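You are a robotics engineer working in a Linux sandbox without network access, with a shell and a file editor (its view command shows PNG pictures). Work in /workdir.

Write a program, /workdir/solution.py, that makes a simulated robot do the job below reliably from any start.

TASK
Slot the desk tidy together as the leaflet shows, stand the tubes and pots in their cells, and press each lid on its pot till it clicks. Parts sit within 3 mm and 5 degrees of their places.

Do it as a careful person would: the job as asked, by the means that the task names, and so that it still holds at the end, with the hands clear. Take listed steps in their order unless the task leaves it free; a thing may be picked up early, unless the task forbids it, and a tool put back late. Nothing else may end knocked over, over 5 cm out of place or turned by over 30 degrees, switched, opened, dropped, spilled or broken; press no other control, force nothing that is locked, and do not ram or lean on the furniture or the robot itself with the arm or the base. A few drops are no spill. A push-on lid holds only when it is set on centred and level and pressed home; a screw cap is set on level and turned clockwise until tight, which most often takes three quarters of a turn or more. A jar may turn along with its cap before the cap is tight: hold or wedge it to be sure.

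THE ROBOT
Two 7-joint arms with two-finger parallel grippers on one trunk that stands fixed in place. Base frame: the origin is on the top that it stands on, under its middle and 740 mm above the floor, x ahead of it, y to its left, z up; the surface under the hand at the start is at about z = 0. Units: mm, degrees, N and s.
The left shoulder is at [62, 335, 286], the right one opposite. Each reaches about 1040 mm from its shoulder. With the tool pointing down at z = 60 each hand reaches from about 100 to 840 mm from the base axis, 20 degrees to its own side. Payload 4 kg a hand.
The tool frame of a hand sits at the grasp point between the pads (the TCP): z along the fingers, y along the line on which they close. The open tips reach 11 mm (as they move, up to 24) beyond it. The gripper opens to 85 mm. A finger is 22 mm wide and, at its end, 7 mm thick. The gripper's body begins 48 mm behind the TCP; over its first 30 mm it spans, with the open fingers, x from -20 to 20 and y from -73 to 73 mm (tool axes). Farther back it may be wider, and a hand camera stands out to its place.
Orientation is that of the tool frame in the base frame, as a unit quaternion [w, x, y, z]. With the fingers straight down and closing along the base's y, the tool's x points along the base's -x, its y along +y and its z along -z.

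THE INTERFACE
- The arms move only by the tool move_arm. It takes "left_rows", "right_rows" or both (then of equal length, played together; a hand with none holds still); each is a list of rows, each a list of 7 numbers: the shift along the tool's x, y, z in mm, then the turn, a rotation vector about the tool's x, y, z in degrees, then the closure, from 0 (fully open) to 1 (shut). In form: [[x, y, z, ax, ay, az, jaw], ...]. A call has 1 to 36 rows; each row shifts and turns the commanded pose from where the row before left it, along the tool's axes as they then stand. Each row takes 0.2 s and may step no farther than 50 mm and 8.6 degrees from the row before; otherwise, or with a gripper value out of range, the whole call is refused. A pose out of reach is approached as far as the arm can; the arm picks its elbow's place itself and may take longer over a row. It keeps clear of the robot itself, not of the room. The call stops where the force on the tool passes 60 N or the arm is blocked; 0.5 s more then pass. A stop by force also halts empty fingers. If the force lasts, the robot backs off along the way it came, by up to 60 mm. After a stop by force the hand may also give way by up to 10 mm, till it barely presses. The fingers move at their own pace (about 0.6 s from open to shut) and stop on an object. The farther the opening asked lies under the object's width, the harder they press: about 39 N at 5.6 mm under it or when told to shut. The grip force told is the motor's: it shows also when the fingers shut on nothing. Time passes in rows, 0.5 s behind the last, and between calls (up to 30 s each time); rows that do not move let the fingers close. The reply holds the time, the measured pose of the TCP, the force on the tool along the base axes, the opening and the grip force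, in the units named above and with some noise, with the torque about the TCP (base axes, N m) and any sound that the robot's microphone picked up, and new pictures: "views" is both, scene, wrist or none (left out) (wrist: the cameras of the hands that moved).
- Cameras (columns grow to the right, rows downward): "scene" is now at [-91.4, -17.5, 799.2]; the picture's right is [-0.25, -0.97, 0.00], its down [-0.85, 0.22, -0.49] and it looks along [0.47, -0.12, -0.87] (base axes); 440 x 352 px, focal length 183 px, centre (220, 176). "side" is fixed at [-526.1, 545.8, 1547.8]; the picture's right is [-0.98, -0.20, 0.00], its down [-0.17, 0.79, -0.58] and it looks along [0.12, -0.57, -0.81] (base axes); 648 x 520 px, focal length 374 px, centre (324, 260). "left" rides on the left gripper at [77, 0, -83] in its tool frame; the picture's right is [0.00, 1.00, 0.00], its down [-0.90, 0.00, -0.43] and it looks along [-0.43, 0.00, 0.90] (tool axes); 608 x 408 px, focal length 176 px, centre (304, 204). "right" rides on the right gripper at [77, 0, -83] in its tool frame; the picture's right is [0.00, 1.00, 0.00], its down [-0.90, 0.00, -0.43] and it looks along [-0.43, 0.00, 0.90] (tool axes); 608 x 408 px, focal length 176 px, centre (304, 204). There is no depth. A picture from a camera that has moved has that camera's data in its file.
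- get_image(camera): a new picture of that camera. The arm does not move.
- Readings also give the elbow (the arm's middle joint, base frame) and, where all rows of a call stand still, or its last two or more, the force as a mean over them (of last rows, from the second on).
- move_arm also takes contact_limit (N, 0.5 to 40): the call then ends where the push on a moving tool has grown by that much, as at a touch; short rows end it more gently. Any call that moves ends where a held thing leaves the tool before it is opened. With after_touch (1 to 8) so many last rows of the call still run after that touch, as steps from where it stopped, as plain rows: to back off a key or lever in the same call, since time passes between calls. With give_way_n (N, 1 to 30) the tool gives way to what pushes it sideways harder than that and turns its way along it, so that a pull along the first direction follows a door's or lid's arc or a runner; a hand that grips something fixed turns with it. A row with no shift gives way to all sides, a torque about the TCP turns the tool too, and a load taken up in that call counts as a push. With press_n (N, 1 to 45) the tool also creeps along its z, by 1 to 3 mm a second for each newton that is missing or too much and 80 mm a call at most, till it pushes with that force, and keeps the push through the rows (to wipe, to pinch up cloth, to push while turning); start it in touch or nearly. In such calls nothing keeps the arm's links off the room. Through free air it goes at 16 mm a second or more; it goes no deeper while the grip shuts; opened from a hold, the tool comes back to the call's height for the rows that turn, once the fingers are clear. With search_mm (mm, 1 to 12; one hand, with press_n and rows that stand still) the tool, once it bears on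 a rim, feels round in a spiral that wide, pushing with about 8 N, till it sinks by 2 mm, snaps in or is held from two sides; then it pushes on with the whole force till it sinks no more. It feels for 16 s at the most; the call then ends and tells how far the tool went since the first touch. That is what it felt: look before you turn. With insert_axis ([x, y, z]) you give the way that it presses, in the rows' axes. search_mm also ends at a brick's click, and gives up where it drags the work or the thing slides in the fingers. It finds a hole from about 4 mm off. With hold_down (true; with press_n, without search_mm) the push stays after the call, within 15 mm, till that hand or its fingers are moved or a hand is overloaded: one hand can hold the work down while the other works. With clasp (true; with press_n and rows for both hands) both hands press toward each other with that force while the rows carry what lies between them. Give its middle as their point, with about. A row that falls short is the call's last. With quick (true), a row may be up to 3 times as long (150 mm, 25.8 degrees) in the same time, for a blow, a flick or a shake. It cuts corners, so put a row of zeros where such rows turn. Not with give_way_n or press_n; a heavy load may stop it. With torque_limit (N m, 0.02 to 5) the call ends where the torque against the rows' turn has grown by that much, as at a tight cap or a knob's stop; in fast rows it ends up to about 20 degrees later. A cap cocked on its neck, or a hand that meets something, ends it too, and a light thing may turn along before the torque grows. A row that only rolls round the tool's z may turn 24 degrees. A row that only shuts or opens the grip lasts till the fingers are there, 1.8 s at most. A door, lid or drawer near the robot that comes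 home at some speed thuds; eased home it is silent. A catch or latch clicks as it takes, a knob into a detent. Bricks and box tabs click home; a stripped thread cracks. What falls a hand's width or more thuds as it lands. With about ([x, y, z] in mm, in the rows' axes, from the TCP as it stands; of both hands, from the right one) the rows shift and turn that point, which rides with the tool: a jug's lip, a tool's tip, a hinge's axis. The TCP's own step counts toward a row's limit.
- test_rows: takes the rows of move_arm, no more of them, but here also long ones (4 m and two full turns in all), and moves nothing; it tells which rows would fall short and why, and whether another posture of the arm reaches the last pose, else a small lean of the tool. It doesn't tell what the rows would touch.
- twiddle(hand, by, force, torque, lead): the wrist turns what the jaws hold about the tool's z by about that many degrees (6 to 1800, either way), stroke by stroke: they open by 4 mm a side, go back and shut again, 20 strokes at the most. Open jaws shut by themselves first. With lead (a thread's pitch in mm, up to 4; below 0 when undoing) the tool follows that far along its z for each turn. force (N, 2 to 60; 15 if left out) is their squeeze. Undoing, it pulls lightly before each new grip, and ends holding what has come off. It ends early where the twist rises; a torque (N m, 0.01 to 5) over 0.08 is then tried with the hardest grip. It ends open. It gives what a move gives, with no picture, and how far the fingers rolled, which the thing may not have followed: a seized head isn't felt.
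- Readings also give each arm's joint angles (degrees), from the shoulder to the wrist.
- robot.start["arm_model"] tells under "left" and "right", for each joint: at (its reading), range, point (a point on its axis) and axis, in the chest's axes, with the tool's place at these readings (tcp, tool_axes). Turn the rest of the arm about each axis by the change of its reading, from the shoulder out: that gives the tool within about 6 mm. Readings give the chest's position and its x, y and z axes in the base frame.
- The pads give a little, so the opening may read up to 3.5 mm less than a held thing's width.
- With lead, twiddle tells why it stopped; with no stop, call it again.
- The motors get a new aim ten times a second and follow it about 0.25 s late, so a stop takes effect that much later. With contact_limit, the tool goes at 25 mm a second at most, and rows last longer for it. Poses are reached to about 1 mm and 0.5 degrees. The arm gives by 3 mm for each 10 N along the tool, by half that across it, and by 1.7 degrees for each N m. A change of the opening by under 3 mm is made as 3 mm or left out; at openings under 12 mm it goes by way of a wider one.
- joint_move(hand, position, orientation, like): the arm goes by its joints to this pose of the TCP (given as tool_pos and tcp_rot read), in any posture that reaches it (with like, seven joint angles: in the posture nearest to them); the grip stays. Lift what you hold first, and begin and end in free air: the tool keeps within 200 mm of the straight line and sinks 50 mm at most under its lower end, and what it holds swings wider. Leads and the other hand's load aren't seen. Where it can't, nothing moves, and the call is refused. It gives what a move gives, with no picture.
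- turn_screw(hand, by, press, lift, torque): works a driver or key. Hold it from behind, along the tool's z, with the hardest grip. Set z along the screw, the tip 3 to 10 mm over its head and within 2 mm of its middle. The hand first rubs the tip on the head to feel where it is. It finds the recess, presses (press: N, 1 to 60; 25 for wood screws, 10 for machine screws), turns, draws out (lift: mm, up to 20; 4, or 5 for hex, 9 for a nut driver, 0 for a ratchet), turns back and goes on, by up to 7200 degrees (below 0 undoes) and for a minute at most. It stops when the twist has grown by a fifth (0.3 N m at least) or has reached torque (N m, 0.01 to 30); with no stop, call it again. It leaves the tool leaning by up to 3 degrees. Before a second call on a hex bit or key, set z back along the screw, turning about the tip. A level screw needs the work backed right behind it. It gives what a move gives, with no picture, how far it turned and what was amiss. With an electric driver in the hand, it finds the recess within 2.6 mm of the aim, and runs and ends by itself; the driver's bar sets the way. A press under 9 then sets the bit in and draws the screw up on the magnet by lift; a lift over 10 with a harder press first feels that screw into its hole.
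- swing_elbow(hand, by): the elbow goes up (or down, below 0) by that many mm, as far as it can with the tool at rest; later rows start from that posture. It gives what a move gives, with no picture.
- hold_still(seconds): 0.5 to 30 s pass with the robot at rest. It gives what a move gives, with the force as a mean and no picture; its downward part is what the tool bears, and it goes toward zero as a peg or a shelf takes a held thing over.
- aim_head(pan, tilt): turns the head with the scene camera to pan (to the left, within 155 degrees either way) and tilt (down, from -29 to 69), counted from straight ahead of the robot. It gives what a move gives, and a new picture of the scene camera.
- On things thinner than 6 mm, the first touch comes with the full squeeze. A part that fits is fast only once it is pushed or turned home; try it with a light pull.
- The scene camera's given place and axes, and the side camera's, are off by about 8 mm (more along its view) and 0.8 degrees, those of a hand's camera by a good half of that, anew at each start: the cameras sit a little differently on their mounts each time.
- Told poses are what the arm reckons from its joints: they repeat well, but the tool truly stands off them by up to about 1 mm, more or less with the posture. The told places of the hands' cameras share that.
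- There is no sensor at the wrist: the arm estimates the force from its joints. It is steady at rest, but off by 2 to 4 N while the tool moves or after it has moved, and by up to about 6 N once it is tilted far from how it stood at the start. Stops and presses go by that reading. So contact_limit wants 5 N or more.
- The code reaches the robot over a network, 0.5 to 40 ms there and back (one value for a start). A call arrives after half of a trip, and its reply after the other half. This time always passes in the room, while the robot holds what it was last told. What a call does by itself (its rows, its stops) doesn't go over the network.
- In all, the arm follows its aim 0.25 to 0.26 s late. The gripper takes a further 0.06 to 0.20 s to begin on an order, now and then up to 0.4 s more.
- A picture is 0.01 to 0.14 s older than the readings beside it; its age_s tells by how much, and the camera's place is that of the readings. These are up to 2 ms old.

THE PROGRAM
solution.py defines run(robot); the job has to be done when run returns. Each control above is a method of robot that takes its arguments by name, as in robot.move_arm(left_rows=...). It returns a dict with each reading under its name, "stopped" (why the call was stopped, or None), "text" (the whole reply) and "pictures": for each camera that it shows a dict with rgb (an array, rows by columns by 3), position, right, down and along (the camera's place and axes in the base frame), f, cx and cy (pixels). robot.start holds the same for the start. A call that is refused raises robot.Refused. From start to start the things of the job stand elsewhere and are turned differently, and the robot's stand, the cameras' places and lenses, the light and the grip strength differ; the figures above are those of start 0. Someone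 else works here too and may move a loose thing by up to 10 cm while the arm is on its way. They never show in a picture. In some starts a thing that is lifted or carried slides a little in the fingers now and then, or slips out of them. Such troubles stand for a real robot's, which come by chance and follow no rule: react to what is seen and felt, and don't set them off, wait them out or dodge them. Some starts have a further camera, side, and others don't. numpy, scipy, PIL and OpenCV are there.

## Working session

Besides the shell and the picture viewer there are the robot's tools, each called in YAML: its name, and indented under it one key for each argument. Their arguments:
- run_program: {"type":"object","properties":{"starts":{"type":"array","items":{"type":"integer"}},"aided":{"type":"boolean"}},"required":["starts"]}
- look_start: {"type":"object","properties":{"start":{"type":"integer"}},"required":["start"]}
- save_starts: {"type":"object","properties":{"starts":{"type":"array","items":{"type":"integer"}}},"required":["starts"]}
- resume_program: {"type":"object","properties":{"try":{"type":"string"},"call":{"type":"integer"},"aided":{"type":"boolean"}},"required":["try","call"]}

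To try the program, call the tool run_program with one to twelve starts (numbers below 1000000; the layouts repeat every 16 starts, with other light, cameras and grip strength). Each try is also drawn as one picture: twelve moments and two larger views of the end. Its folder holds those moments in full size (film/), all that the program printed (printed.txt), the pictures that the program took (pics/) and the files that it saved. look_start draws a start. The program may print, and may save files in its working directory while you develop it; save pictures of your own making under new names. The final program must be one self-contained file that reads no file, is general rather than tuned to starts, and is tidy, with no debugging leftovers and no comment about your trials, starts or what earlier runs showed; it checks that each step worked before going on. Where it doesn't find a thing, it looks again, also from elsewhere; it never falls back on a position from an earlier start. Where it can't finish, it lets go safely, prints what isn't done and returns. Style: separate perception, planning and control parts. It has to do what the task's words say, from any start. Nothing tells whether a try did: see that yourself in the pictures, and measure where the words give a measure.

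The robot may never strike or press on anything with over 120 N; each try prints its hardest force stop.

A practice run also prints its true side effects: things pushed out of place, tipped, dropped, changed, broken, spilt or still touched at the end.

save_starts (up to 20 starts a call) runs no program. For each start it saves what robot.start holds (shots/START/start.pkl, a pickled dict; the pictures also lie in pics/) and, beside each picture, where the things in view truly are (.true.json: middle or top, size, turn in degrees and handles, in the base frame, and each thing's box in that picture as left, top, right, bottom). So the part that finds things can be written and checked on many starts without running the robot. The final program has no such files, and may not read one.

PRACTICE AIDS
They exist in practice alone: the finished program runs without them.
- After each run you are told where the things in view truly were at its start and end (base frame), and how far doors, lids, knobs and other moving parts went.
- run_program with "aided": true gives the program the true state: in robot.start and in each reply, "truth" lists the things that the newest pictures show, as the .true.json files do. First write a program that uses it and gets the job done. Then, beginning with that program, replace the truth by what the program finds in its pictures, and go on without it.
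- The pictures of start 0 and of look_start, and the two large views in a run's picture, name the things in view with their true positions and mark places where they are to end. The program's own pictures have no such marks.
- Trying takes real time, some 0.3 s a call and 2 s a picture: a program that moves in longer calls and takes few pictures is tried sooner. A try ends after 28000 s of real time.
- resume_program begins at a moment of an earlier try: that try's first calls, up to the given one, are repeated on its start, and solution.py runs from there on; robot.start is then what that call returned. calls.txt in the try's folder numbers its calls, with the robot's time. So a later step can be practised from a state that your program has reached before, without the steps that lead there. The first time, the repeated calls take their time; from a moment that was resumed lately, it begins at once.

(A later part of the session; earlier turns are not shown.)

```bash
cd /workdir; cat dev/src/26_parts.py dev/src/27_fallen.py dev/src/28_held.py; cat dev/dv.py dev/dd.py dev/lg.sh dev/sm.sh dev/ed.py
```

```text
def tray_edges(rack, z, mix):
    corners = block(rack.half, 0.0)[[0, 2, 6, 4]] + z * UP
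    return sum(line_edge(a + 3 * unit(b - a), b - 3 * unit(b - a), unit((a + b) * [1, 1, 0]), mix, spacing=3.0)
               for a, b in zip(corners, np.roll(corners, -1, 0)))


def fit_rack(views, rack, guess, panels):
    """The rack's pose near the guess, by its tray and by the panels that still stand in it."""
    seats = [(panel, rack.seat(panel)) for panel in panels]
    blockers = [Solid((guess @ seat).apply(panel.corners())) for panel, seat in seats]
    return fit_edges(views, tray_edges(rack, RACK_TOP, (0.6, 0.4, 0.0)), guess, FLAT, (4, 2, 2), blockers, panels=seats)


def find_rack(views, close_views, rack, base):
    """The full rack: found by its outline against the mat, turned the right way by its panels' tops."""
    bodies = [block(rack.half, RACK_TOP)] + [rack.seat(panel).apply(panel.corners()) for panel in rack.panels]
    places = Area(*TABLE, 3.0).search(views, tray_edges(rack, 0.7 * RACK_TOP, REDNESS), np.arange(0.0, 180.0, 3.0), 6, 40.0)
    fits = [fit_edges(views, lambda view, pose: silhouette(view, pose, bodies, REDNESS), spun(place, spin),
                      FLAT, (4, 2, 2), contrast=0.12)
            for _, place in places for spin in (0.0, 180.0) if apart(place, base) > 100.0]
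    place = max(fits, key=Fit.share).pose
    return max((fit_rack(views + close_views, rack, spun(place, spin), rack.panels) for spin in (0.0, 180.0)),
               key=lambda fit: fit.count(FLUTES))


def fit_standing_panel(views, panel, guess, blockers=()):
    """Where an upright panel's top edge lies, across its board."""
    return fit_edges(views, None, guess, (3, 0, 0, 0, 0, 2), (3, 2), blockers, panels=[(panel, level(0, 0, 0))])


def tint(part, colours):
    """How well each of the colours agrees with the part's, from 0 to 1."""
    hue, saturation, _ = cv2.cvtColor(np.float32(colours)[None] / 255.0, cv2.COLOR_RGB2HSV)[0].T
    least = 0.12 if part.colour[1] > 30.0 else 0.33
    return np.exp(-(wrap(hue - part.colour[0]) / part.colour[1]) ** 2) * np.clip((saturation - least) / 0.15, 0.0, 1.0)


def chroma(part):
    """The colour mix in which the part stands out, whatever the light."""
    logs = np.log(cv2.cvtColor(np.float32([[[part.colour[0], 0.65, 1.0]]]), cv2.COLOR_HSV2RGB)[0, 0])
    return tuple(2.0 * (logs - logs.mean()) / np.ptp(logs))


def colour_share(part, views, pose, blockers=()):
    """How much of a cup's wall, or of a lid's disc, shows the part's colour."""
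    colours = []
    for view in views:
        if isinstance(part, Lid):
            points = np.r_[circle(13.0, LID_DISC), circle(18.0, LID_DISC)]
        else:
            points = np.concatenate([circle(CUP_RADIUS, z) for z in np.linspace(8.0, part.height - 8.0, 6)])
            facing = (unit(pose.local(view.camera.pos) - points) * points)[:, :2].sum(1) / CUP_RADIUS
            points = points[facing > 0.15]
        colours.append(view.colours(pose.apply(points), blockers))
    colours = np.concatenate(colours)
    return float(tint(part, colours).mean()) if len(colours) > 8 else 0.0


def top_edges(part):
    """The edges of a cup's white rim, or of a lid's disc."""
    if isinstance(part, Lid):
        return circle_edge(CUP_RADIUS, (PLUG + LID_DISC) / 2, 1.0, chroma(part))
    return circle_edge(CUP_BORE, part.height, -1.0) + circle_edge(CUP_RADIUS, part.height, 1.0, BLUE)


def fit_round(views, part, guess, blockers=(), reaches=(4, 2, 2)):
    """A cup's or a lid's pose near the guess."""
    def lid_edges(view, pose):
        disc = silhouette(view, pose, [cylinder(CUP_RADIUS, PLUG, LID_DISC)], ANY_CHANGE, spacing=3.0)
        return disc + circle_edge(KNOB_RADIUS, part.height, 1.0, BLUE, KNOB, 20)

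    edges = lid_edges if isinstance(part, Lid) else top_edges(part)
    return fit_edges(views, edges, guess, (20, 20, 0, 0, 0, 0), reaches, blockers, 0.12)


@dataclass
class Sighting:
    sureness: float
    pose: Pose


def sight_round(views, part, guess, blockers=()):
    """A cup or a lid near the guess, and how sure it is by shape and colour that it is this one."""
    fit = fit_round(views, part, guess, blockers)
    sureness = fit.share(within=1.2) * min(1.0, fit.count(within=1.2) / 16) * colour_share(part, views, fit.pose, blockers)
    if isinstance(part, Lid):
        sureness *= min(1.0, 6.0 * fit.share(KNOB, within=1.2))
    return Sighting(sureness * (0.7 if isinstance(part, Lid) else 1.0), fit.pose)


def find_round(views, part, area, scene):
    """The likeliest place in the area for a cup or a lid that stands on the table."""
    taken = [pose for other, pose in scene.poses(but=[part]).items() if not isinstance(other, Panel)]
    places = [place for _, place in area.search(views, top_edges(part), count=8)
              if all(apart(place, pose) > 35.0 for pose in taken)]
    sightings = [sight_round(views, part, place, scene.solids(but=[part])) for place in places]
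    return max(sightings, key=lambda sighting: sighting.sureness, default=Sighting(0.0, None))


def brownness(rgb):
    """A measure of colour that shadows hardly change: grey board is low in it, wood middling, brown board high."""
    logs = np.log(rgb + 6.0)
    return logs[..., 0] - logs[..., 2] + 0.16 * logs.mean(-1)


def likeness(part, rgb, wood):
    """How far each pixel's colour speaks for the part, from -1 to 1, where bare wood shows the colour `wood`."""
    if isinstance(part, Panel):
        browner = brownness(rgb) - brownness(wood)
        greener = np.log((rgb[..., 1] + 6.0) / (rgb[..., 0] + 6.0) * wood[0] / wood[1])
        votes = np.min([browner - part.shade[0], part.shade[1] - browner, 0.3 - greener], 0) / 0.06
    else:
        votes = 4.0 * tint(part, rgb.reshape(-1, 3)).reshape(rgb.shape[:2]) - 1.0
    return np.clip(votes, -1.0, 1.0) * np.clip(rgb.max(-1) / 60.0, 0.0, 1.0) ** 2


class Witness:
    """What a view shows beyond the known things: colours, at half its size, and edges."""

    def __init__(self, view, scene):
        self.view, self.votes = view, None
        rows, columns = np.mgrid[0:view.rgb.shape[0]:2, 0:view.rgb.shape[1]:2] + 0.5
        rays = view.camera.apply(np.dstack([(np.dstack([columns, rows]) - view.centre) / view.focal, np.ones_like(rows)]))
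        trays, parts, leaflets = (np.min([solid.entry(view.camera.pos, rays) for solid in solids], 0).clip(max=2000.0)
                                  for solids in (map(Solid, scene.trays()), scene.solids(), [Solid(scene.leaflets())]))
        self.depth = np.float32(np.minimum(trays, parts))
        self.rgb = cv2.resize(view.rgb, rows.shape[::-1], interpolation=cv2.INTER_AREA)
        self.wood = self.rgb[(view.free[::2, ::2] > 0) & (trays < parts)]
        self.explained = cv2.dilate(np.uint8(np.minimum(parts, leaflets) < trays), np.ones((3, 3))) > 0
        logs = cv2.GaussianBlur(np.log(view.rgb + 15.0), (0, 0), 0.8)
        slopes = (np.gradient(logs, axis=1) + 1j * np.gradient(logs, axis=0)) ** 2
        known = np.kron(cv2.morphologyEx(self.depth, cv2.MORPH_GRADIENT, np.ones((3, 3))) > 14.0, np.ones((2, 2)))
        slopes = slopes.mean(-1) / (np.abs(slopes).mean(-1) + 0.035 ** 2) * view.free * (1.0 - 0.6 * known)
        self.edges = cv2.GaussianBlur(np.float32(np.dstack([slopes.real, slopes.imag])), (0, 0), 0.8)

    def ask_for(self, part, wood):
        votes = np.minimum(likeness(part, self.rgb, wood), np.where(self.explained, 0.2, 1.0))
        self.votes = np.float32(votes * self.view.free[::2, ::2])

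    def _sight(self, points):
        view = self.view
        pixels = view.project(points)
        depth = view.pick(self.depth, pixels / 2 - 0.25, cv2.INTER_NEAREST)
        return pixels, (points - view.camera.pos) @ view.camera.rot[:, 2] < depth + 4.0

    def colour(self, points):
        """How far the colour at rows of points speaks for the part asked for; 0 where they are hidden."""
        pixels, in_sight = self._sight(points)
        return self.view.pick(self.votes, pixels / 2 - 0.25) * in_sight

    def lines(self, points, ahead):
        """How well the picture's edges run from rows of points toward those ahead, from -1 to 1."""
        pixels, in_sight = self._sight(points)
        run, edges = (self.view.project(ahead) - pixels) @ [1, 1j], self.view.pick(self.edges, pixels) @ [1, -1j]
        return -(edges * run ** 2).real / (np.abs(run) ** 2 + 1e-3) * in_sight


def panel_lines(panel, x=0.0, spacing=4.0):
    """The border and the sides of the notches in a plane of a panel."""
    border = panel.border() + [x, 0.0, 0.0]
    return (sum(line_edge(a, b, unit((a + b) / 2 - border.mean(0)), ANY_CHANGE, 0, spacing)
                for a, b in zip(border, np.roll(border, -1, 0)))
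            + sum(line_edge([x, y + side * NOTCH / 2, low + 1.0], [x, y + side * NOTCH / 2, high - 1.0], [0, side, 0],
                            ANY_CHANGE, NOTCHES, spacing) for y, low, high in panel.notches for side in (-1, 1)))


class Search:
    """A search for a part that may lie any way up.  Many poses are tried at once, each as its middle and its axes."""

    def __init__(self, views, part, scene):
        self.part = part
        self.witnesses = [Witness(view, scene) for view in views]
        wood = np.concatenate([witness.wood for witness in self.witnesses])
        for witness in self.witnesses:
            witness.ask_for(part, np.median(wood, 0) if len(wood) else np.array([200.0, 175.0, 145.0]))
        self.tops = np.concatenate([pose.apply(other.outline()[::4]) for other, pose in scene.poses().items()])
        self.random = np.random.default_rng(0)

    def _placed(self, points, middles, axes):
        return (points - self.part.middle) @ axes.transpose(0, 2, 1) + middles[:, None]

    def _cuts(self, middles, axes):
        """How many points on the tops of known things lie above the panel."""
        panel, tops = self.part, self.tops[np.linalg.norm(self.tops - middles.mean(0), axis=1) < 260.0]
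        local = (tops - middles[:, None]) @ axes + panel.middle
        drop = local[..., 0] / np.where(np.abs(axes[:, 2:, 0]) < 0.05, 0.05, axes[:, 2:, 0])
        y, z = local[..., 1] - drop * axes[:, 2:, 1], local[..., 2] - drop * axes[:, 2:, 2]
        return ((drop > 6.0) & (np.abs(y) < panel.half_length - 4.0) & (z > 4.0) & (z < panel.top(y) - 4.0)).sum(1)

    def _panel_scores(self, middles, axes, sharp):
        panel, lines, border = self.part, panel_lines(self.part, spacing=12.0), self.part.border(6.0)
        halo = np.linspace(border, np.roll(border, -1, 0), 4, endpoint=False).reshape(-1, 3)
        inside, outside, starts, ends = (self._placed(points, middles, axes) for points in
                                         (panel.filling(), halo, lines.points, lines.points + lines.along))
        scores = []
        for witness in self.witnesses:
            facing = (unit(witness.view.camera.pos - middles) * axes[:, :, 0]).sum(1)
            score = np.abs(facing) ** 0.5 * (witness.colour(inside).mean(1) - witness.colour(outside).clip(0.0).mean(1))
            to_face = (np.sign(facing)[:, None] * BOARD / 2 * axes[:, :, 0])[:, None]
            scores.append(score + 1.5 * witness.lines(starts + to_face, ends + to_face).mean(1) if sharp else score)
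        return np.mean(scores, 0) - 0.1 * self._cuts(middles, axes).clip(max=5)

    def scores(self, middles, axes, sharp=True):
        """How well the views bear the poses out: by colour, and with `sharp` by edges too."""
        sunk = self._placed(self.part.corners(), middles, axes)[..., 2].min(1).clip(max=0.0)
        if isinstance(self.part, Panel):
            return self._panel_scores(middles, axes, sharp) + 0.1 * sunk
        inside = self._placed(self.part.filling(), middles, axes)
        return np.mean([witness.colour(inside).mean(1) for witness in self.witnesses], 0) + 0.1 * sunk

    def _scatter(self, place, reach, number):
        """Random poses round a place, most of them such as things come to rest in."""
        def often(usual, unusual):
            return np.where(self.random.random(number) < 0.6, usual, unusual)

        uniform = partial(self.random.uniform, size=number)
        angles = np.c_[often(self.random.choice([-90, 0, 90], number) + uniform(-12, 12), uniform(-180, 180)),
                       often(uniform(-3, 3), self.random.normal(0, 18, number)), uniform(0, 360)]
        axes = Rotation.from_euler("yxz", angles, degrees=True).as_matrix()
        lowest = self._placed(self.part.corners(), np.zeros((number, 3)), axes)[..., 2].min(1)
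        return place * [1, 1, 0] + np.c_[uniform(-reach, reach), uniform(-reach, reach),
                                         often(uniform(0, BASE_TOP), uniform(0, 90)) - lowest], axes

    def guesses(self, place, reach, count=8):
        """The likeliest poses round a place: the best of many, improved by ever smaller random steps."""
        batches = [self._scatter(place, reach, 10000) for _ in range(6)]
        scores = np.concatenate([self.scores(*batch, sharp=False) for batch in batches])
        middles, axes = (np.concatenate(values) for values in zip(*batches))
        for keep, step in zip((1000, 600, 400, 300, 200, 150, 100, 60, 60, 60), np.geomspace(12.0, 1.5, 10)):
            brood = 6000 // keep
            parents = np.repeat(np.argsort(-scores)[:keep], brood)
            steps = step * self.random.normal(size=(len(parents), 6)) * self.random.random((len(parents), 1))
            steps[::brood] = 0.0
            middles, axes = middles[parents] + steps[:, :3], axes[parents] @ turn(steps[:, 3:] * [1, 2, 1])
            scores = self.scores(middles, axes, sharp=step < 7.0)
            best = scores.reshape(keep, brood).argmax(1) + brood * np.arange(keep)
            middles, axes, scores = middles[best], axes[best], scores[best]
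        poses = []
        for index in np.argsort(-scores):
            pose = Pose(middles[index] - axes[index] @ self.part.middle, axes[index])
            if all(np.linalg.norm(pose.pos - other.pos) > 5.0 for other in poses):
                poses.append(pose)
        return poses[:count]


def edges_any_way(part, view, pose):
    """The edges that a part shows plainly in the view."""
    eye = pose.local(view.camera.pos)
    if isinstance(part, Panel):
        lines = panel_lines(part, math.copysign(BOARD / 2, eye[0]))
        sight = unit(eye - lines.points)
        return lines[np.where(lines.label == NOTCHES, np.abs(sight[:, 0]) > 0.35, (sight * lines.across).sum(1) < 0.15)]
    if isinstance(part, Cup):
        bodies, top = [cylinder(CUP_RADIUS, 0.0, part.height)], circle_edge(CUP_BORE, part.height, -1.0)
    else:
        bodies = [cylinder(CUP_RADIUS, PLUG, LID_DISC), cylinder(CUP_BORE, 0.0, PLUG),
                  cylinder(KNOB_RADIUS, LID_DISC, part.height, 12)]
        top = circle_edge(KNOB_RADIUS, part.height, 1.0, BLUE, KNOB, 20)
    return silhouette(view, pose, bodies, ANY_CHANGE) + top[unit(eye - top.points)[:, 2] > 0.2]


def fit_any_way(views, part, guess, blockers=(), reaches=(5, 3, 2, 1.5)):
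    """A part's pose near the guess, whichever way up it is."""
    panels = [(part, level(0.0, 0.0, 0.0))] if isinstance(part, Panel) else []
    slack = (6, 6, 6, 8, 8, 8 if panels else 0)
    return fit_edges(views, partial(edges_any_way, part), guess, slack, reaches, blockers, panels=panels)


def find_any_way(views, part, scene, place, reach, hunches=()):
    """The likeliest pose for a part that has fallen: round a place, or near one of the hunches."""
    search, blockers = Search(views, part, scene), scene.solids()
    turned_over = Pose(2.0 * part.filling().mean(0) * UP, turn([0.0, 180.0, 0.0]))
    guesses = search.guesses(place, reach)
    fits = [fit_any_way(views, part, guess, blockers) for guess in [*hunches, *guesses, *(g @ turned_over for g in guesses)]]
    scores = search.scores(np.array([fit.pose.apply(part.middle) for fit in fits]), np.array([fit.pose.rot for fit in fits]))
    sureness = [fit.share() ** 2 * np.clip(score, 0.0, 1.0) ** 0.5 for fit, score in zip(fits, scores)]
    best = np.argmax([sure * fit.count() ** 0.7 for sure, fit in zip(sureness, fits)])
    note('anyway', part, fits, scores, sureness, best)
    return Sighting(sureness[best], fits[best].pose)
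def flute_pattern(view, panel, held, along):
    """The zigzag on a held panel's top edge at these places along it, free of light and shade."""
    points = np.stack(np.broadcast_arrays(panel.zigzag + np.array([-1.3, 0.0, 1.3]), along[:, None], panel.top(along)[:, None]), -1)
    pixels = view.project(held.apply(points), view.mount)
    left, middle, right = view.pick(view.shade, pixels, cv2.INTER_CUBIC).T
    pattern = np.array([left - right, 0.5 * (left + middle + right) / 3])
    pattern -= gaussian_filter1d(pattern, 12.0)
    return pattern / np.sqrt(gaussian_filter1d((pattern ** 2).sum(0), 16.0) + 0.03 ** 2)


def panel_slip(panel, held, before, now):
    """The panel's pose in the tool's frame, from how its top edge has moved since the view `before`."""
    along = np.arange(-panel.half_length - 25.0, panel.half_length + 25.0, 0.25)
    old, new = (flute_pattern(view, panel, held, along) for view in (before, now))
    chosen = np.flatnonzero(np.abs(along) < panel.half_length + 1.0)[::3]
    eye, pivot = held.local(now.mount.pos) @ [0, 1, 1j], held.local(np.zeros(3)) @ [0, 1, 1j] - 14j
    edge = along[chosen] + 1j * panel.top(along[chosen])

    def agreement(slips):
        moved = (edge - pivot) * np.exp(1j * np.radians(slips[:, 2:])) + pivot + slips[:, :1] + 1j * slips[:, 1:2]
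        ray = moved - eye
        seen_at = eye.real + ray.real * (panel.top(eye.real) - eye.imag) / (ray.imag - panel.slope * ray.real)
        return sum(np.interp(seen_at, along, b) @ a[chosen] for a, b in zip(old, new)) / len(chosen)

    slips = np.array(list(itertools.product(np.arange(-12, 12.1, 0.75), np.arange(-15, 6.1, 1.0), np.arange(-12, 12.1, 1.0))))
    fine = np.array(list(itertools.product(np.linspace(-1, 1, 9), repeat=3)))
    for _ in range(2):
        scores = agreement(slips) - 0.012 * np.linalg.norm(slips, axis=1)
        slip = slips[scores.argmax()]
        slips = slip + fine
    middle = np.array([0.0, pivot.real, pivot.imag])
    moved = Pose(middle + [0.0, slip[0], slip[1]], turn([slip[2], 0.0, 0.0])) @ level(*-middle)
    return held @ moved if agreement(slip[None])[0] > agreement(np.zeros((1, 3)))[0] + 0.05 else held


@dataclass
class Hold:
    """A part in a hand: the fingers' opening, the tool's pose in the part's frame as taken and as it now is,
    and for a panel held by its top the view at the grip."""
    part: Part
    opening: float
    taken: Pose
    grasp: Pose
    reference: View = None

    def update(self, view):
        if self.reference:
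            self.grasp = panel_slip(self.part, self.taken.inverse(), self.reference, view).inverse()

    def pose(self, tool):
        return tool @ self.grasp.inverse()

    def solid(self, tool):
        return Solid(self.pose(tool).apply(self.part.corners()))


import sys,pickle,glob,numpy as np,cv2,types,os
sys.path.insert(0,'/workdir/dev')
src=''.join(open(f).read() for f in sorted(glob.glob('/workdir/dev/src/*.py')))
open('/tmp/sol_mod.py','w').write(src); sys.path.insert(0,'/tmp')
from sol_mod import *
import sol_mod
NOTES={}
sol_mod.note=lambda t,*a: NOTES.__setitem__(t,a)
from vt import save
np.set_printoptions(precision=2,suppress=True,linewidth=200)
def rundir(n):
    if isinstance(n,tuple): return sorted(glob.glob(f'/workdir/runs/{int(n[0]):03d}_start{n[1]}'))[0]
    if isinstance(n,str): return sorted(glob.glob(f'/workdir/runs/*_start{n}'))[-1]
    return sorted(glob.glob(f'/workdir/runs/{int(n):03d}_*'))[0]
def truth(s):
    import json
    return {(t['name'] if t['name']!='sloping panel' else f"sl{i}"):t for i,t in enumerate(json.load(open(f'/workdir/shots/{s%16}/pics/000_scene.true.json'))['things'])}
def views(n,mount=None):
    out=[]
    with open(rundir(n)+'/views.pkl','rb') as fh:
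        while True:
            try: d=pickle.load(fh)
            except EOFError: break
            v=View(dict(rgb=d['rgb'],f=d['f'],cx=304,cy=204),Pose(*d['tool']),d['opening'],Pose(*d['mount']))
            v.tag,v.side,v.time,v.truth=d['tag'],d['side'],d['time'],d['truth']; out.append(v)
    for s in('left','right'):
        vs=[v for v in out if v.side==s]
        for v in vs: v.remount(vs[-1].mount)
    return out
def pic(v,sc=1.5,crop=None,gain=1,pts=(),mask=False,text=None):
    im=v.rgb.copy()
    if gain!=1: im=255*(im/255)**(1/gain)
    if mask: im[v.free==0]=im[v.free==0]*[1,.6,.6]+[40,0,0]
    x0,y0,x1,y1=crop or (0,0,608,408)
    im=np.clip(cv2.resize(im[y0:y1,x0:x1],None,fx=sc,fy=sc,interpolation=cv2.INTER_CUBIC),0,255).astype(np.uint8)
    for P,col in pts:
        P=np.asarray(P,float)
        if not len(P): continue
        q=v.project(P) if P.shape[-1]==3 else P
        for a in q.reshape(-1,2):
            if np.abs(a).max()<3000: cv2.circle(im,(int(((a[0]+.5-x0)*sc-.5)*16),int(((a[1]+.5-y0)*sc-.5)*16)),16,col,-1,cv2.LINE_AA,4)
    if text: cv2.putText(im,str(text),(3,14),0,0.5,(255,255,0),1)
    return im
def flat(v,frame,ur,vr,res=4,gain=1,grid=10):
    a=np.arange(ur[0],ur[1],1/res);b=np.arange(vr[1],vr[0],-1/res)
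    P=frame.apply(np.stack(np.broadcast_arrays(a[None],b[:,None],0.),-1))
    im=np.clip(v.pick(v.rgb,v.project(P),cv2.INTER_CUBIC),0,255)
    im=(255*(im/255.)**(1/gain)).astype(np.uint8)
    if grid:
        for g in range(int(np.ceil(ur[0]/grid))*grid,int(ur[1]),grid):
            c=int((g-ur[0])*res); cv2.putText(im,str(g),(c-10,12),0,0.33,(0,255,255),1)
            for h in range(int(np.ceil(vr[0]/grid))*grid,int(vr[1]),grid):
                r=int((vr[1]-h)*res); cv2.circle(im,(c,r),1,(0,255,255),-1)
        for h in range(int(np.ceil(vr[0]/grid))*grid,int(vr[1]),grid):
            r=int((vr[1]-h)*res); cv2.putText(im,str(h),(2,r+4),0,0.33,(0,255,255),1)
    return im
from dv import *
import functools
@functools.lru_cache(1)
def vs(run): return views(run)
def cases(runs):
    out=[]
    for run in runs:
        f=rundir(run)+'/scenes.pkl'
        last=0
        if not os.path.exists(f): continue
        with open(f,'rb') as fh:
            while True:
                try: d=pickle.load(fh)
                except EOFError: break
                P={p.name:p for p in PARTS}
                sc=Scene(Pose(*d['base']),{r:Pose(*p) for r,p in zip(RACKS,d['racks'])},{P[n]:Pose(*q) for n,q in d['loose'].items()},{P[n]:P[n].home for n in d['fitted']})
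                V=vs(run)[:d['n']]; k=0
                if run[0]==15:
                    while k<6 and 'overview' in V[-1-k].tag: k+=1
                else:
                    while 'look_round' in V[-1-k].tag and d['n']-k>last: k+=1
                last=d['n']
                T=sorted(d['truth'],key=lambda t:min([-np.linalg.norm(q.apply([0,0,36.5])-t['centre']) for p,q in sc.poses().items() if p in SLOPING],key=abs,default=0))
                out.append(types.SimpleNamespace(run=run,n=d['n'],part=P[d['part']],scene=sc,views=V[-k:] if k else [],place=d['place'],truth=T[0] if T else None))
    return out
R15=[(15,s) for s in range(44,52)]
sed -E 's/array//g; s/ +/ /g; s/\[ /[/g; s/ \]/]/g; s/\. / /g; s/\.\]/]/g; s/-0 /0 /g' /workdir/runs/$1/log.txt
#!/bin/bash
# notable lines of all logs of a run number
cd /workdir
for d in runs/$1*; do n=$(basename $d); echo "== $n $(cat $d/printed.txt | tr '\n' ' ' | cut -c1-200)"; dev/lg.sh $n | awk '/PART/{p=$0; sub(/.*PART /,"",p); split(p,a," (left|right)"); part=a[1]} /!|SLIP|retry|missed|DROP|refound|searched|shifted|swing|lies|EVENT/ && !/heard: snap/ {print "[" part "] " $0}' | cut -c1-${2:-190}; done
S='/workdir/dev/src/'
import glob
def sub(f,a,b,n=1):
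    f=glob.glob(S+f+'*')[0] if not f.startswith('/') else f
    s=open(f).read(); assert s.count(a)>=1,(f,a); assert n==0 or s.count(a)==1,('many',f,a); open(f,'w').write(s.replace(a,b))
def cut(f,a,b,new=''):
    """replace from the start of a up to (not including) b"""
    f=glob.glob(S+f+'*')[0] if not f.startswith('/') else f
    s=open(f).read(); assert s.count(a)==1,(f,a,s.count(a)); i=s.index(a); j=len(s) if b is None else s.index(b,i+1); open(f,'w').write(s[:i]+new+s[j:])
```

```bash
cd /workdir; cp solution.py dev/fallback_016.py; dev/build.sh dev/rec.py dev/drops.py; python3 -m pyflakes solution.py | head
```

```text
2171 solution.py
python3.13: No module named pyflakes
```

run_program:
  starts: [56,57,58,59]
  aided: true

```text
start 56: the program ran to its end; ended at 676 s after 338 calls; force stops 0; side effects: none; picture: runs/017_start56/film.png
truly, at the start (base frame, mm): grooved base middle [202.0, 18.0, 8.0], turned 117.0 degrees; sloping panel middle [355.0, 263.0, 43.0], turned -90.0 degrees; sloping panel middle [355.0, 229.0, 43.0], turned -90.0 degrees; sloping panel middle [355.0, 195.0, 43.0], turned -90.0 degrees; sloping panel middle [355.0, 161.0, 43.0], turned -90.0 degrees; low slotted panel middle [436.0, 0.0, 23.0], turned -90.0 degrees; medium slotted panel middle [470.0, 0.0, 30.0], turned -90.0 degrees; tall slotted panel middle [504.0, 0.0, 37.0], turned -90.0 degrees; blue pen tube middle [513.0, -268.0, 56.0], turned -125.0 degrees; teal pen tube middle [496.0, -161.0, 50.0], turned 161.0 degrees; purple pen tube middle [376.0, -147.0, 44.0], turned -110.0 degrees; red little pot middle [375.0, 86.0, 31.0], turned -72.0 degrees; orange little pot middle [296.0, -193.0, 31.0], turned -15.0 degrees; yellow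 little pot middle [336.0, -293.0, 31.0], turned 27.0 degrees; red pot lid middle [175.0, 219.0, 13.0], turned -20.0 degrees; orange pot lid middle [420.0, 308.0, 13.0], turned -66.0 degrees
truly, at the end (base frame, mm): grooved base middle [202.0, 18.0, 8.0], turned 117.0 degrees; sloping panel middle [354.0, 306.0, 13.0], turned 111.0 degrees; sloping panel middle [355.0, 229.0, 43.0], turned -90.0 degrees; sloping panel middle [355.0, 195.0, 43.0], turned -90.0 degrees; sloping panel middle [355.0, 161.0, 43.0], turned -90.0 degrees; low slotted panel middle [436.0, 0.0, 23.0], turned -90.0 degrees; medium slotted panel middle [470.0, 0.0, 30.0], turned -90.0 degrees; tall slotted panel middle [504.0, 0.0, 37.0], turned -90.0 degrees; blue pen tube middle [513.0, -268.0, 56.0], turned -125.0 degrees; teal pen tube middle [496.0, -161.0, 50.0], turned 161.0 degrees; purple pen tube middle [376.0, -147.0, 44.0], turned -110.0 degrees; red little pot middle [375.0, 86.0, 31.0], turned -72.0 degrees; orange little pot middle [296.0, -193.0, 31.0], turned -15.0 degrees; yellow little pot middle [336.0, -293.0, 31.0], turned 27.0 degrees; red pot lid middle [175.0, 219.0, 13.0], turned -20.0 degrees; orange pot lid middle [421.0, 305.0, 13.0], turned -66.0 degrees
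Not finished: the sloping panel 1 could not be taken
time 675.9 views 94

start 57: the program ran to its end; ended at 137 s after 70 calls; force stops 0; side effects: none; picture: runs/017_start57/film.png
truly, at the start (base frame, mm): grooved base middle [327.0, -75.0, 8.0], turned -94.0 degrees; sloping panel middle [355.0, 163.0, 43.0], turned -90.0 degrees; sloping panel middle [355.0, 129.0, 43.0], turned -90.0 degrees; sloping panel middle [355.0, 95.0, 43.0], turned -90.0 degrees; sloping panel middle [355.0, 61.0, 43.0], turned -90.0 degrees; low slotted panel middle [436.0, -100.0, 23.0], turned -90.0 degrees; medium slotted panel middle [470.0, -100.0, 30.0], turned -90.0 degrees; tall slotted panel middle [504.0, -100.0, 37.0], turned -90.0 degrees; blue pen tube middle [486.0, -276.0, 56.0], turned -76.0 degrees; teal pen tube middle [270.0, -322.0, 50.0], turned 73.0 degrees; purple pen tube middle [361.0, -226.0, 44.0], turned -154.0 degrees; red little pot middle [198.0, -233.0, 31.0], turned -57.0 degrees; orange little pot middle [161.0, -131.0, 31.0], turned -34.0 degrees; yellow little pot middle [402.0, -354.0, 31.0], turned 113.0 degrees; red pot lid middle [115.0, -1.0, 13.0], turned 41.0 degrees; orange pot lid middle [476.0, 77.0, 13.0], turned 81.0 degrees
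truly, at the end (base frame, mm): grooved base middle [327.0, -75.0, 8.0], turned -94.0 degrees; sloping panel middle [334.0, 22.0, 17.0], turned 87.0 degrees; sloping panel middle [355.0, 129.0, 43.0], turned -90.0 degrees; sloping panel middle [355.0, 95.0, 43.0], turned -90.0 degrees; sloping panel middle [355.0, 56.0, 42.0], turned -90.0 degrees; low slotted panel middle [436.0, -100.0, 23.0], turned -90.0 degrees; medium slotted panel middle [470.0, -100.0, 30.0], turned -90.0 degrees; tall slotted panel middle [504.0, -100.0, 37.0], turned -90.0 degrees; blue pen tube middle [486.0, -276.0, 56.0], turned -76.0 degrees; teal pen tube middle [270.0, -322.0, 50.0], turned 73.0 degrees; purple pen tube middle [361.0, -226.0, 44.0], turned -154.0 degrees; red little pot middle [198.0, -233.0, 31.0], turned -57.0 degrees; orange little pot middle [161.0, -131.0, 31.0], turned -34.0 degrees; yellow little pot middle [402.0, -354.0, 31.0], turned 113.0 degrees; red pot lid middle [115.0, -1.0, 13.0], turned 41.0 degrees; orange pot lid middle [476.0, 77.0, 13.0], turned 81.0 degrees
Not finished: the sloping panel 1 could not be taken
time 136.8 views 24

start 58: the program ran to its end; ended at 1243 s after 686 calls; force stops 0; side effects: none; picture: runs/017_start58/film.png
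truly, at the start (base frame, mm): grooved base middle [333.0, 15.0, 8.0], turned -88.0 degrees; sloping panel middle [355.0, 263.0, 43.0], turned -90.0 degrees; sloping panel middle [355.0, 229.0, 43.0], turned -90.0 degrees; sloping panel middle [355.0, 195.0, 43.0], turned -90.0 degrees; sloping panel middle [355.0, 161.0, 43.0], turned -90.0 degrees; low slotted panel middle [436.0, 0.0, 23.0], turned -90.0 degrees; medium slotted panel middle [470.0, 0.0, 30.0], turned -90.0 degrees; tall slotted panel middle [504.0, 0.0, 37.0], turned -90.0 degrees; blue pen tube middle [333.0, -306.0, 56.0], turned -151.0 degrees; teal pen tube middle [411.0, -260.0, 50.0], turned 49.0 degrees; purple pen tube middle [100.0, 87.0, 44.0], turned -77.0 degrees; red little pot middle [166.0, -59.0, 31.0], turned -156.0 degrees; orange little pot middle [288.0, -179.0, 31.0], turned -42.0 degrees; yellow little pot middle [98.0, -147.0, 31.0], turned 44.0 degrees; red pot lid middle [200.0, 109.0, 13.0], turned 15.0 degrees; orange pot lid middle [383.0, -166.0, 13.0], turned -162.0 degrees
truly, at the end (base frame, mm): grooved base middle [332.0, 18.0, 8.0], turned -88.0 degrees; sloping panel middle [329.0, 102.0, 44.0], turned -88.0 degrees; sloping panel middle [332.0, 50.0, 43.0], turned -88.0 degrees; sloping panel middle [334.0, -46.0, 17.0], turned -104.0 degrees; sloping panel middle [355.0, 156.0, 42.0], turned -90.0 degrees; low slotted panel middle [436.0, -1.0, 23.0], turned -90.0 degrees; medium slotted panel middle [473.0, 0.0, 30.0], turned -90.0 degrees; tall slotted panel middle [504.0, 0.0, 37.0], turned -90.0 degrees; blue pen tube middle [333.0, -306.0, 56.0], turned -151.0 degrees; teal pen tube middle [411.0, -260.0, 50.0], turned 49.0 degrees; purple pen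 tube middle [100.0, 87.0, 44.0], turned -77.0 degrees; red little pot middle [166.0, -59.0, 31.0], turned -156.0 degrees; orange little pot middle [288.0, -179.0, 31.0], turned -42.0 degrees; yellow little pot middle [98.0, -147.0, 31.0], turned 44.0 degrees; red pot lid middle [200.0, 109.0, 13.0], turned 15.0 degrees; orange pot lid middle [383.0, -166.0, 13.0], turned -162.0 degrees
Not finished: the sloping panel 3 could not be taken
time 1242.7 views 165

start 59: the program ran to its end; ended at 815 s after 547 calls; force stops 0; side effects: none; picture: runs/017_start59/film.png
truly, at the start (base frame, mm): grooved base middle [310.0, -54.0, 8.0], turned -86.0 degrees; sloping panel middle [355.0, 213.0, 43.0], turned -90.0 degrees; sloping panel middle [355.0, 179.0, 43.0], turned -90.0 degrees; sloping panel middle [355.0, 145.0, 43.0], turned -90.0 degrees; sloping panel middle [355.0, 111.0, 43.0], turned -90.0 degrees; low slotted panel middle [436.0, -50.0, 23.0], turned -90.0 degrees; medium slotted panel middle [470.0, -50.0, 30.0], turned -90.0 degrees; tall slotted panel middle [504.0, -50.0, 37.0], turned -90.0 degrees; blue pen tube middle [574.0, -342.0, 56.0], turned -114.0 degrees; teal pen tube middle [470.0, -226.0, 50.0], turned -97.0 degrees; purple pen tube middle [375.0, -238.0, 44.0], turned -7.0 degrees; red little pot middle [168.0, -248.0, 31.0], turned 24.0 degrees; orange little pot middle [164.0, -167.0, 31.0], turned 118.0 degrees; yellow little pot middle [495.0, -314.0, 31.0], turned -78.0 degrees; red pot lid middle [124.0, 59.0, 13.0], turned -70.0 degrees; orange pot lid middle [478.0, 91.0, 13.0], turned -90.0 degrees
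truly, at the end (base frame, mm): grooved base middle [323.0, -54.0, 8.0], turned -86.0 degrees; sloping panel middle [316.0, 29.0, 44.0], turned -85.0 degrees; sloping panel middle [321.0, -26.0, 44.0], turned -85.0 degrees; sloping panel middle [356.0, 145.0, 43.0], turned -90.0 degrees; sloping panel middle [355.0, 111.0, 43.0], turned -90.0 degrees; low slotted panel middle [436.0, -50.0, 23.0], turned -90.0 degrees; medium slotted panel middle [470.0, -50.0, 30.0], turned -90.0 degrees; tall slotted panel middle [504.0, -50.0, 37.0], turned -90.0 degrees; blue pen tube middle [574.0, -342.0, 56.0], turned -114.0 degrees; teal pen tube middle [470.0, -226.0, 50.0], turned -97.0 degrees; purple pen tube middle [375.0, -238.0, 44.0], turned -7.0 degrees; red little pot middle [168.0, -248.0, 31.0], turned 24.0 degrees; orange little pot middle [164.0, -167.0, 31.0], turned 118.0 degrees; yellow little pot middle [495.0, -314.0, 31.0], turned -78.0 degrees; red pot lid middle [124.0, 59.0, 13.0], turned -70.0 degrees; orange pot lid middle [478.0, 91.0, 13.0], turned -90.0 degrees
Not finished: the sloping panel 3 would not go in
time 814.8 views 139
```

```bash
cd /workdir; for s in 56 57; do echo == $s; dev/lg.sh 017_start$s | grep -v found | cut -c1-210 | head -60; done
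```

```text
== 56
46 v7 calibrated [-0.8 -0.4 -1.9] [0 0.4 -0.3] s0.84 n2119 fl0 [202.7 16.9 -0.8] berr[1.3 0.1] -0.7
48 v7 swing [83 13 -1 108 12 65 -126] -> [-17 0 16 96 0 83 42] [0.1 -0.1 0.7] 9.2 None
98 v15 calibrated [-2.4 0.1 -0.7] [0.5 -0.3 0.2] s0.86 n2181 fl0 [203 18.1 0.2] berr[0.4 0.9] -0.6
98 v15 rack [355 211.1 0] -90.0 s0.64 n980 fl158
98 v15 rack [471.1 -0.3 0] 0.3 s0.54 n1079 fl273
98 v15 PART sloping panel 1 left 11 [0 0 60.3] 0 0.0 0.0
110 v16 confirm s0.90 n150 fl54 own s0.82 n14 fl14 err[-0.7 0 0.5] tilt0
120 v17 confirm s0.89 n255 fl99 own s0.82 n28 fl28 err[-0.2 0.4 0.5] tilt0
122 v17 grip [355.4 262.6 66.2] F[0.1 0.3 0.2] op3.9 
124 v18 EVENT drop sloping panel 1 3 [349.2 246.3 202.8]
124 v18 DROPPED [349.2 246.3 202.8] F[1.7 0.1 -1.4] op12.0 
150 v23 anyway s0.88 n378 fl0 sc1.32 next0.33
150 v23 searched sloping panel 1 0.78 [350.8 270.9 38.6] 122 err[-0.3 -0.8 -0.5] tilt122
150 v23 PINCH sloping panel 1 ('left', 74, ([402.6, 302.3, 29.2]), 9, np.float64(61.1), ([0 , 0 , 60.3]))
164 v23 pinching [402.9 302.2 30.7] F[0.6 -0.1 4.9] op72.5 off [0.3 -0.1 1.5]
166 v23 ! fell short [] [403.8 295.1 35.1] [9 31 4 135 -6 5 -9]
166 v23 pinched [403.8 295.1 35.1] F[-1.3 -13.5 12.8] op55.2 off [1.2 -7.2 5.9]
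167 v23 ! fell short [] [402.9 302 44.2] [12 30 7 134 -6 8 -10]
176 v23 ! fell short ['left hand out of reach, approached as far as the arm can: row 5 (row 5: joint 4 at its end (1 is at the shoulder); short by 10.0 mm and 6.0 degrees)'] [369 101.6 260.7] [20 -5 -30 145 109
184 v23 DROPPED [348.2 -20.1 267.6] F[0.1 1.9 1] op52.4 
185 v23 ! fell short ['left hand out of reach, approached as far as the arm can: row 2 (row 2: joint 4 at its end (1 is at the shoulder); short by 6.0 mm and 5.0 degrees)'] [345 -11.9 265.3] [1 28 -14 145 68 -6
212 v28 anyway s0.46 n234 fl8 sc0.52 next0.07
212 v28 searched sloping panel 1 0.15 [213.3 44.4 8] 84 err[-16.5 -8.3 149.4] tilt0
236 v33 anyway s0.49 n261 fl6 sc0.69 next0.21
236 v33 searched sloping panel 1 0.20 [204.6 62 7.2] 84 err[17 -61.1 135.8] tilt0
270 v38 anyway s0.69 n127 fl1 sc0.31 next0.22
270 v38 searched sloping panel 1 0.27 [494.8 23.2 144.3] 54 err[-165.3 125.1 39.8] tilt0
303 v43 anyway s0.64 n50 fl0 sc0.11 next0.07
303 v43 searched sloping panel 1 0.14 [365.1 182.2 78.2] 165 err[11.7 10.6 2.8] tilt0
333 v48 anyway s0.51 n228 fl0 sc0.21 next0.08
333 v48 searched sloping panel 1 0.12 [235.1 -10.7 5.2] 83 err[-14.1 47.5 170.4] tilt0
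365 v53 anyway s0.87 n308 fl0 sc0.96 next0.30
365 v53 searched sloping panel 1 0.74 [355.6 277.2 35.6] 127 err[-0.4 -0.1 0.1] tilt127
394 v58 anyway s0.91 n398 fl0 sc1.05 next0.27
394 v58 searched sloping panel 1 0.84 [355.7 277.1 36.1] 127 err[-0.7 -0.4 0.5] tilt127
394 v58 PINCH sloping panel 1 ('left', 20, ([403.4, 312.5, 18.9]), 4, np.float64(58.4), ([0 , 0 , 60.3]))
408 v58 pinching [403.2 311.9 33] F[1.6 -2.2 0.7] op69.7 TOUCH off [-0.2 -0.6 14.1]
436 v63 anyway s0.88 n370 fl0 sc1.29 next0.33
436 v63 searched sloping panel 1 0.78 [355.8 277 35.3] 127 err[-0.3 -0.4 0.1] tilt127
436 v63 PINCH sloping panel 1 ('left', 20, ([403.4, 312.7, 18.6]), 4, np.float64(58.7), ([0 , 0 , 60.3]))
448 v63 pinching [401.4 312.2 32.9] F[0.6 -0.6 0.9] op70.3 TOUCH off [-2 -0.5 14.3]
475 v68 anyway s0.88 n370 fl0 sc1.27 next0.31
475 v68 searched sloping panel 1 0.78 [355.5 277.3 35.6] 128 err[-0.3 -0.3 0.1] tilt127
475 v68 PINCH sloping panel 1 ('left', 21, ([403.2, 312.8, 18.6]), 5, np.float64(58.3), ([0 , 0 , 60.3]))
487 v68 pinching [402.5 311.8 32.7] F[0.3 0 0.7] op69.7 TOUCH off [-0.7 -1 14.1]
515 v73 anyway s0.88 n370 fl0 sc1.20 next0.29
515 v73 searched sloping panel 1 0.78 [355.5 277.3 35.5] 128 err[-0.2 -0.2 -0] tilt127
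515 v73 PINCH sloping panel 1 ('left', 21, ([403.2, 312.8, 18.4]), 5, np.float64(58.2), ([0 , 0 , 60.3]))
528 v73 pinching [402.5 312.3 33.1] F[1.3 0.3 0.2] op69.2 TOUCH off [-0.7 -0.5 14.7]
556 v78 anyway s0.89 n375 fl0 sc1.24 next0.31
556 v78 searched sloping panel 1 0.80 [355.6 277.2 35.2] 127 err[-0.2 -0.2 -0] tilt127
556 v78 PINCH sloping panel 1 ('left', 21, ([403.3, 312.7, 18.4]), 4, np.float64(58.5), ([0 , 0 , 60.3]))
568 v78 pinching [401.5 312.7 33.2] F[0.6 0.7 1.5] op69.7 TOUCH off [-1.8 0 14.8]
596 v83 anyway s0.88 n366 fl0 sc1.29 next0.28
596 v83 searched sloping panel 1 0.77 [355.6 276.7 35.4] 127 err[-0.1 -0.2 0.4] tilt127
596 v83 PINCH sloping panel 1 ('left', 20, ([403.3, 312.4, 18.7]), 5, np.float64(58.6), ([0 , 0 , 60.3]))
608 v83 pinching [401.9 312 33] F[0.5 0.3 1.2] op69.7 TOUCH off [-1.4 -0.4 14.3]
635 v88 anyway s0.88 n371 fl0 sc1.33 next0.36
635 v88 searched sloping panel 1 0.78 [355.4 277 35.3] 127 err[-0.3 -0.2 0.1] tilt127
635 v88 PINCH sloping panel 1 ('left', 20, ([403.2, 312.5, 18.8]), 5, np.float64(58.6), ([0 , 0 , 60.3]))
== 57
41 v7 calibrated [1.7 0.6 0.6] [0.1 -0.3 -0.2] s0.98 n2492 fl0 [326.7 -75.4 0] berr[-0.4 0.3] -0.4
42 v7 swing [63 13 0 109 11 65 -129] -> [-16 0 16 96 0 83 43] [-0.2 -0.5 -0.1] 9.4 None
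53 v7 swing [-24 -1 5 98 0 83 39] -> [43 3 -13 90 1 87 34] [0.1 -0.5 0] 4.1 None
92 v15 calibrated [-1.2 0.9 0.2] [0.3 -0.2 0] s0.99 n2521 fl0 [326.8 -75 -0.2] berr[0 0.2] -0.4
92 v15 rack [355 111.7 0] -90.0 s0.76 n1605 fl278
92 v15 rack [469.6 -100.3 0] 0.1 s0.71 n1993 fl804
92 v15 PART sloping panel 1 left 9 [0 0 60.3] 0 0.0 0.0
102 v16 confirm s0.96 n152 fl57 own s0.88 n15 fl15 err[-0.3 -0.9 0.5] tilt0
106 v17 confirm s0.93 n258 fl100 own s0.94 n30 fl30 err[-0.6 -0.8 0.5] tilt0
107 v17 grip [356.1 162.3 66.3] F[-0.1 -1.1 0.5] op4.1 
109 v18 EVENT drop sloping panel 1 5 [337.7 47.3 203.2]
109 v18 DROPPED [337.7 47.3 203.2] F[0 -0.1 -2.4] op11.9 
137 v23 anyway s0.95 n443 fl0 sc0.85 next0.37
137 v23 searched sloping panel 1 0.84 [323.1 -12.6 17.1] 91 err[0.4 -0.5 -0.2] tilt90
137 v23 PINCH sloping panel 1 None
137 v23 END
```

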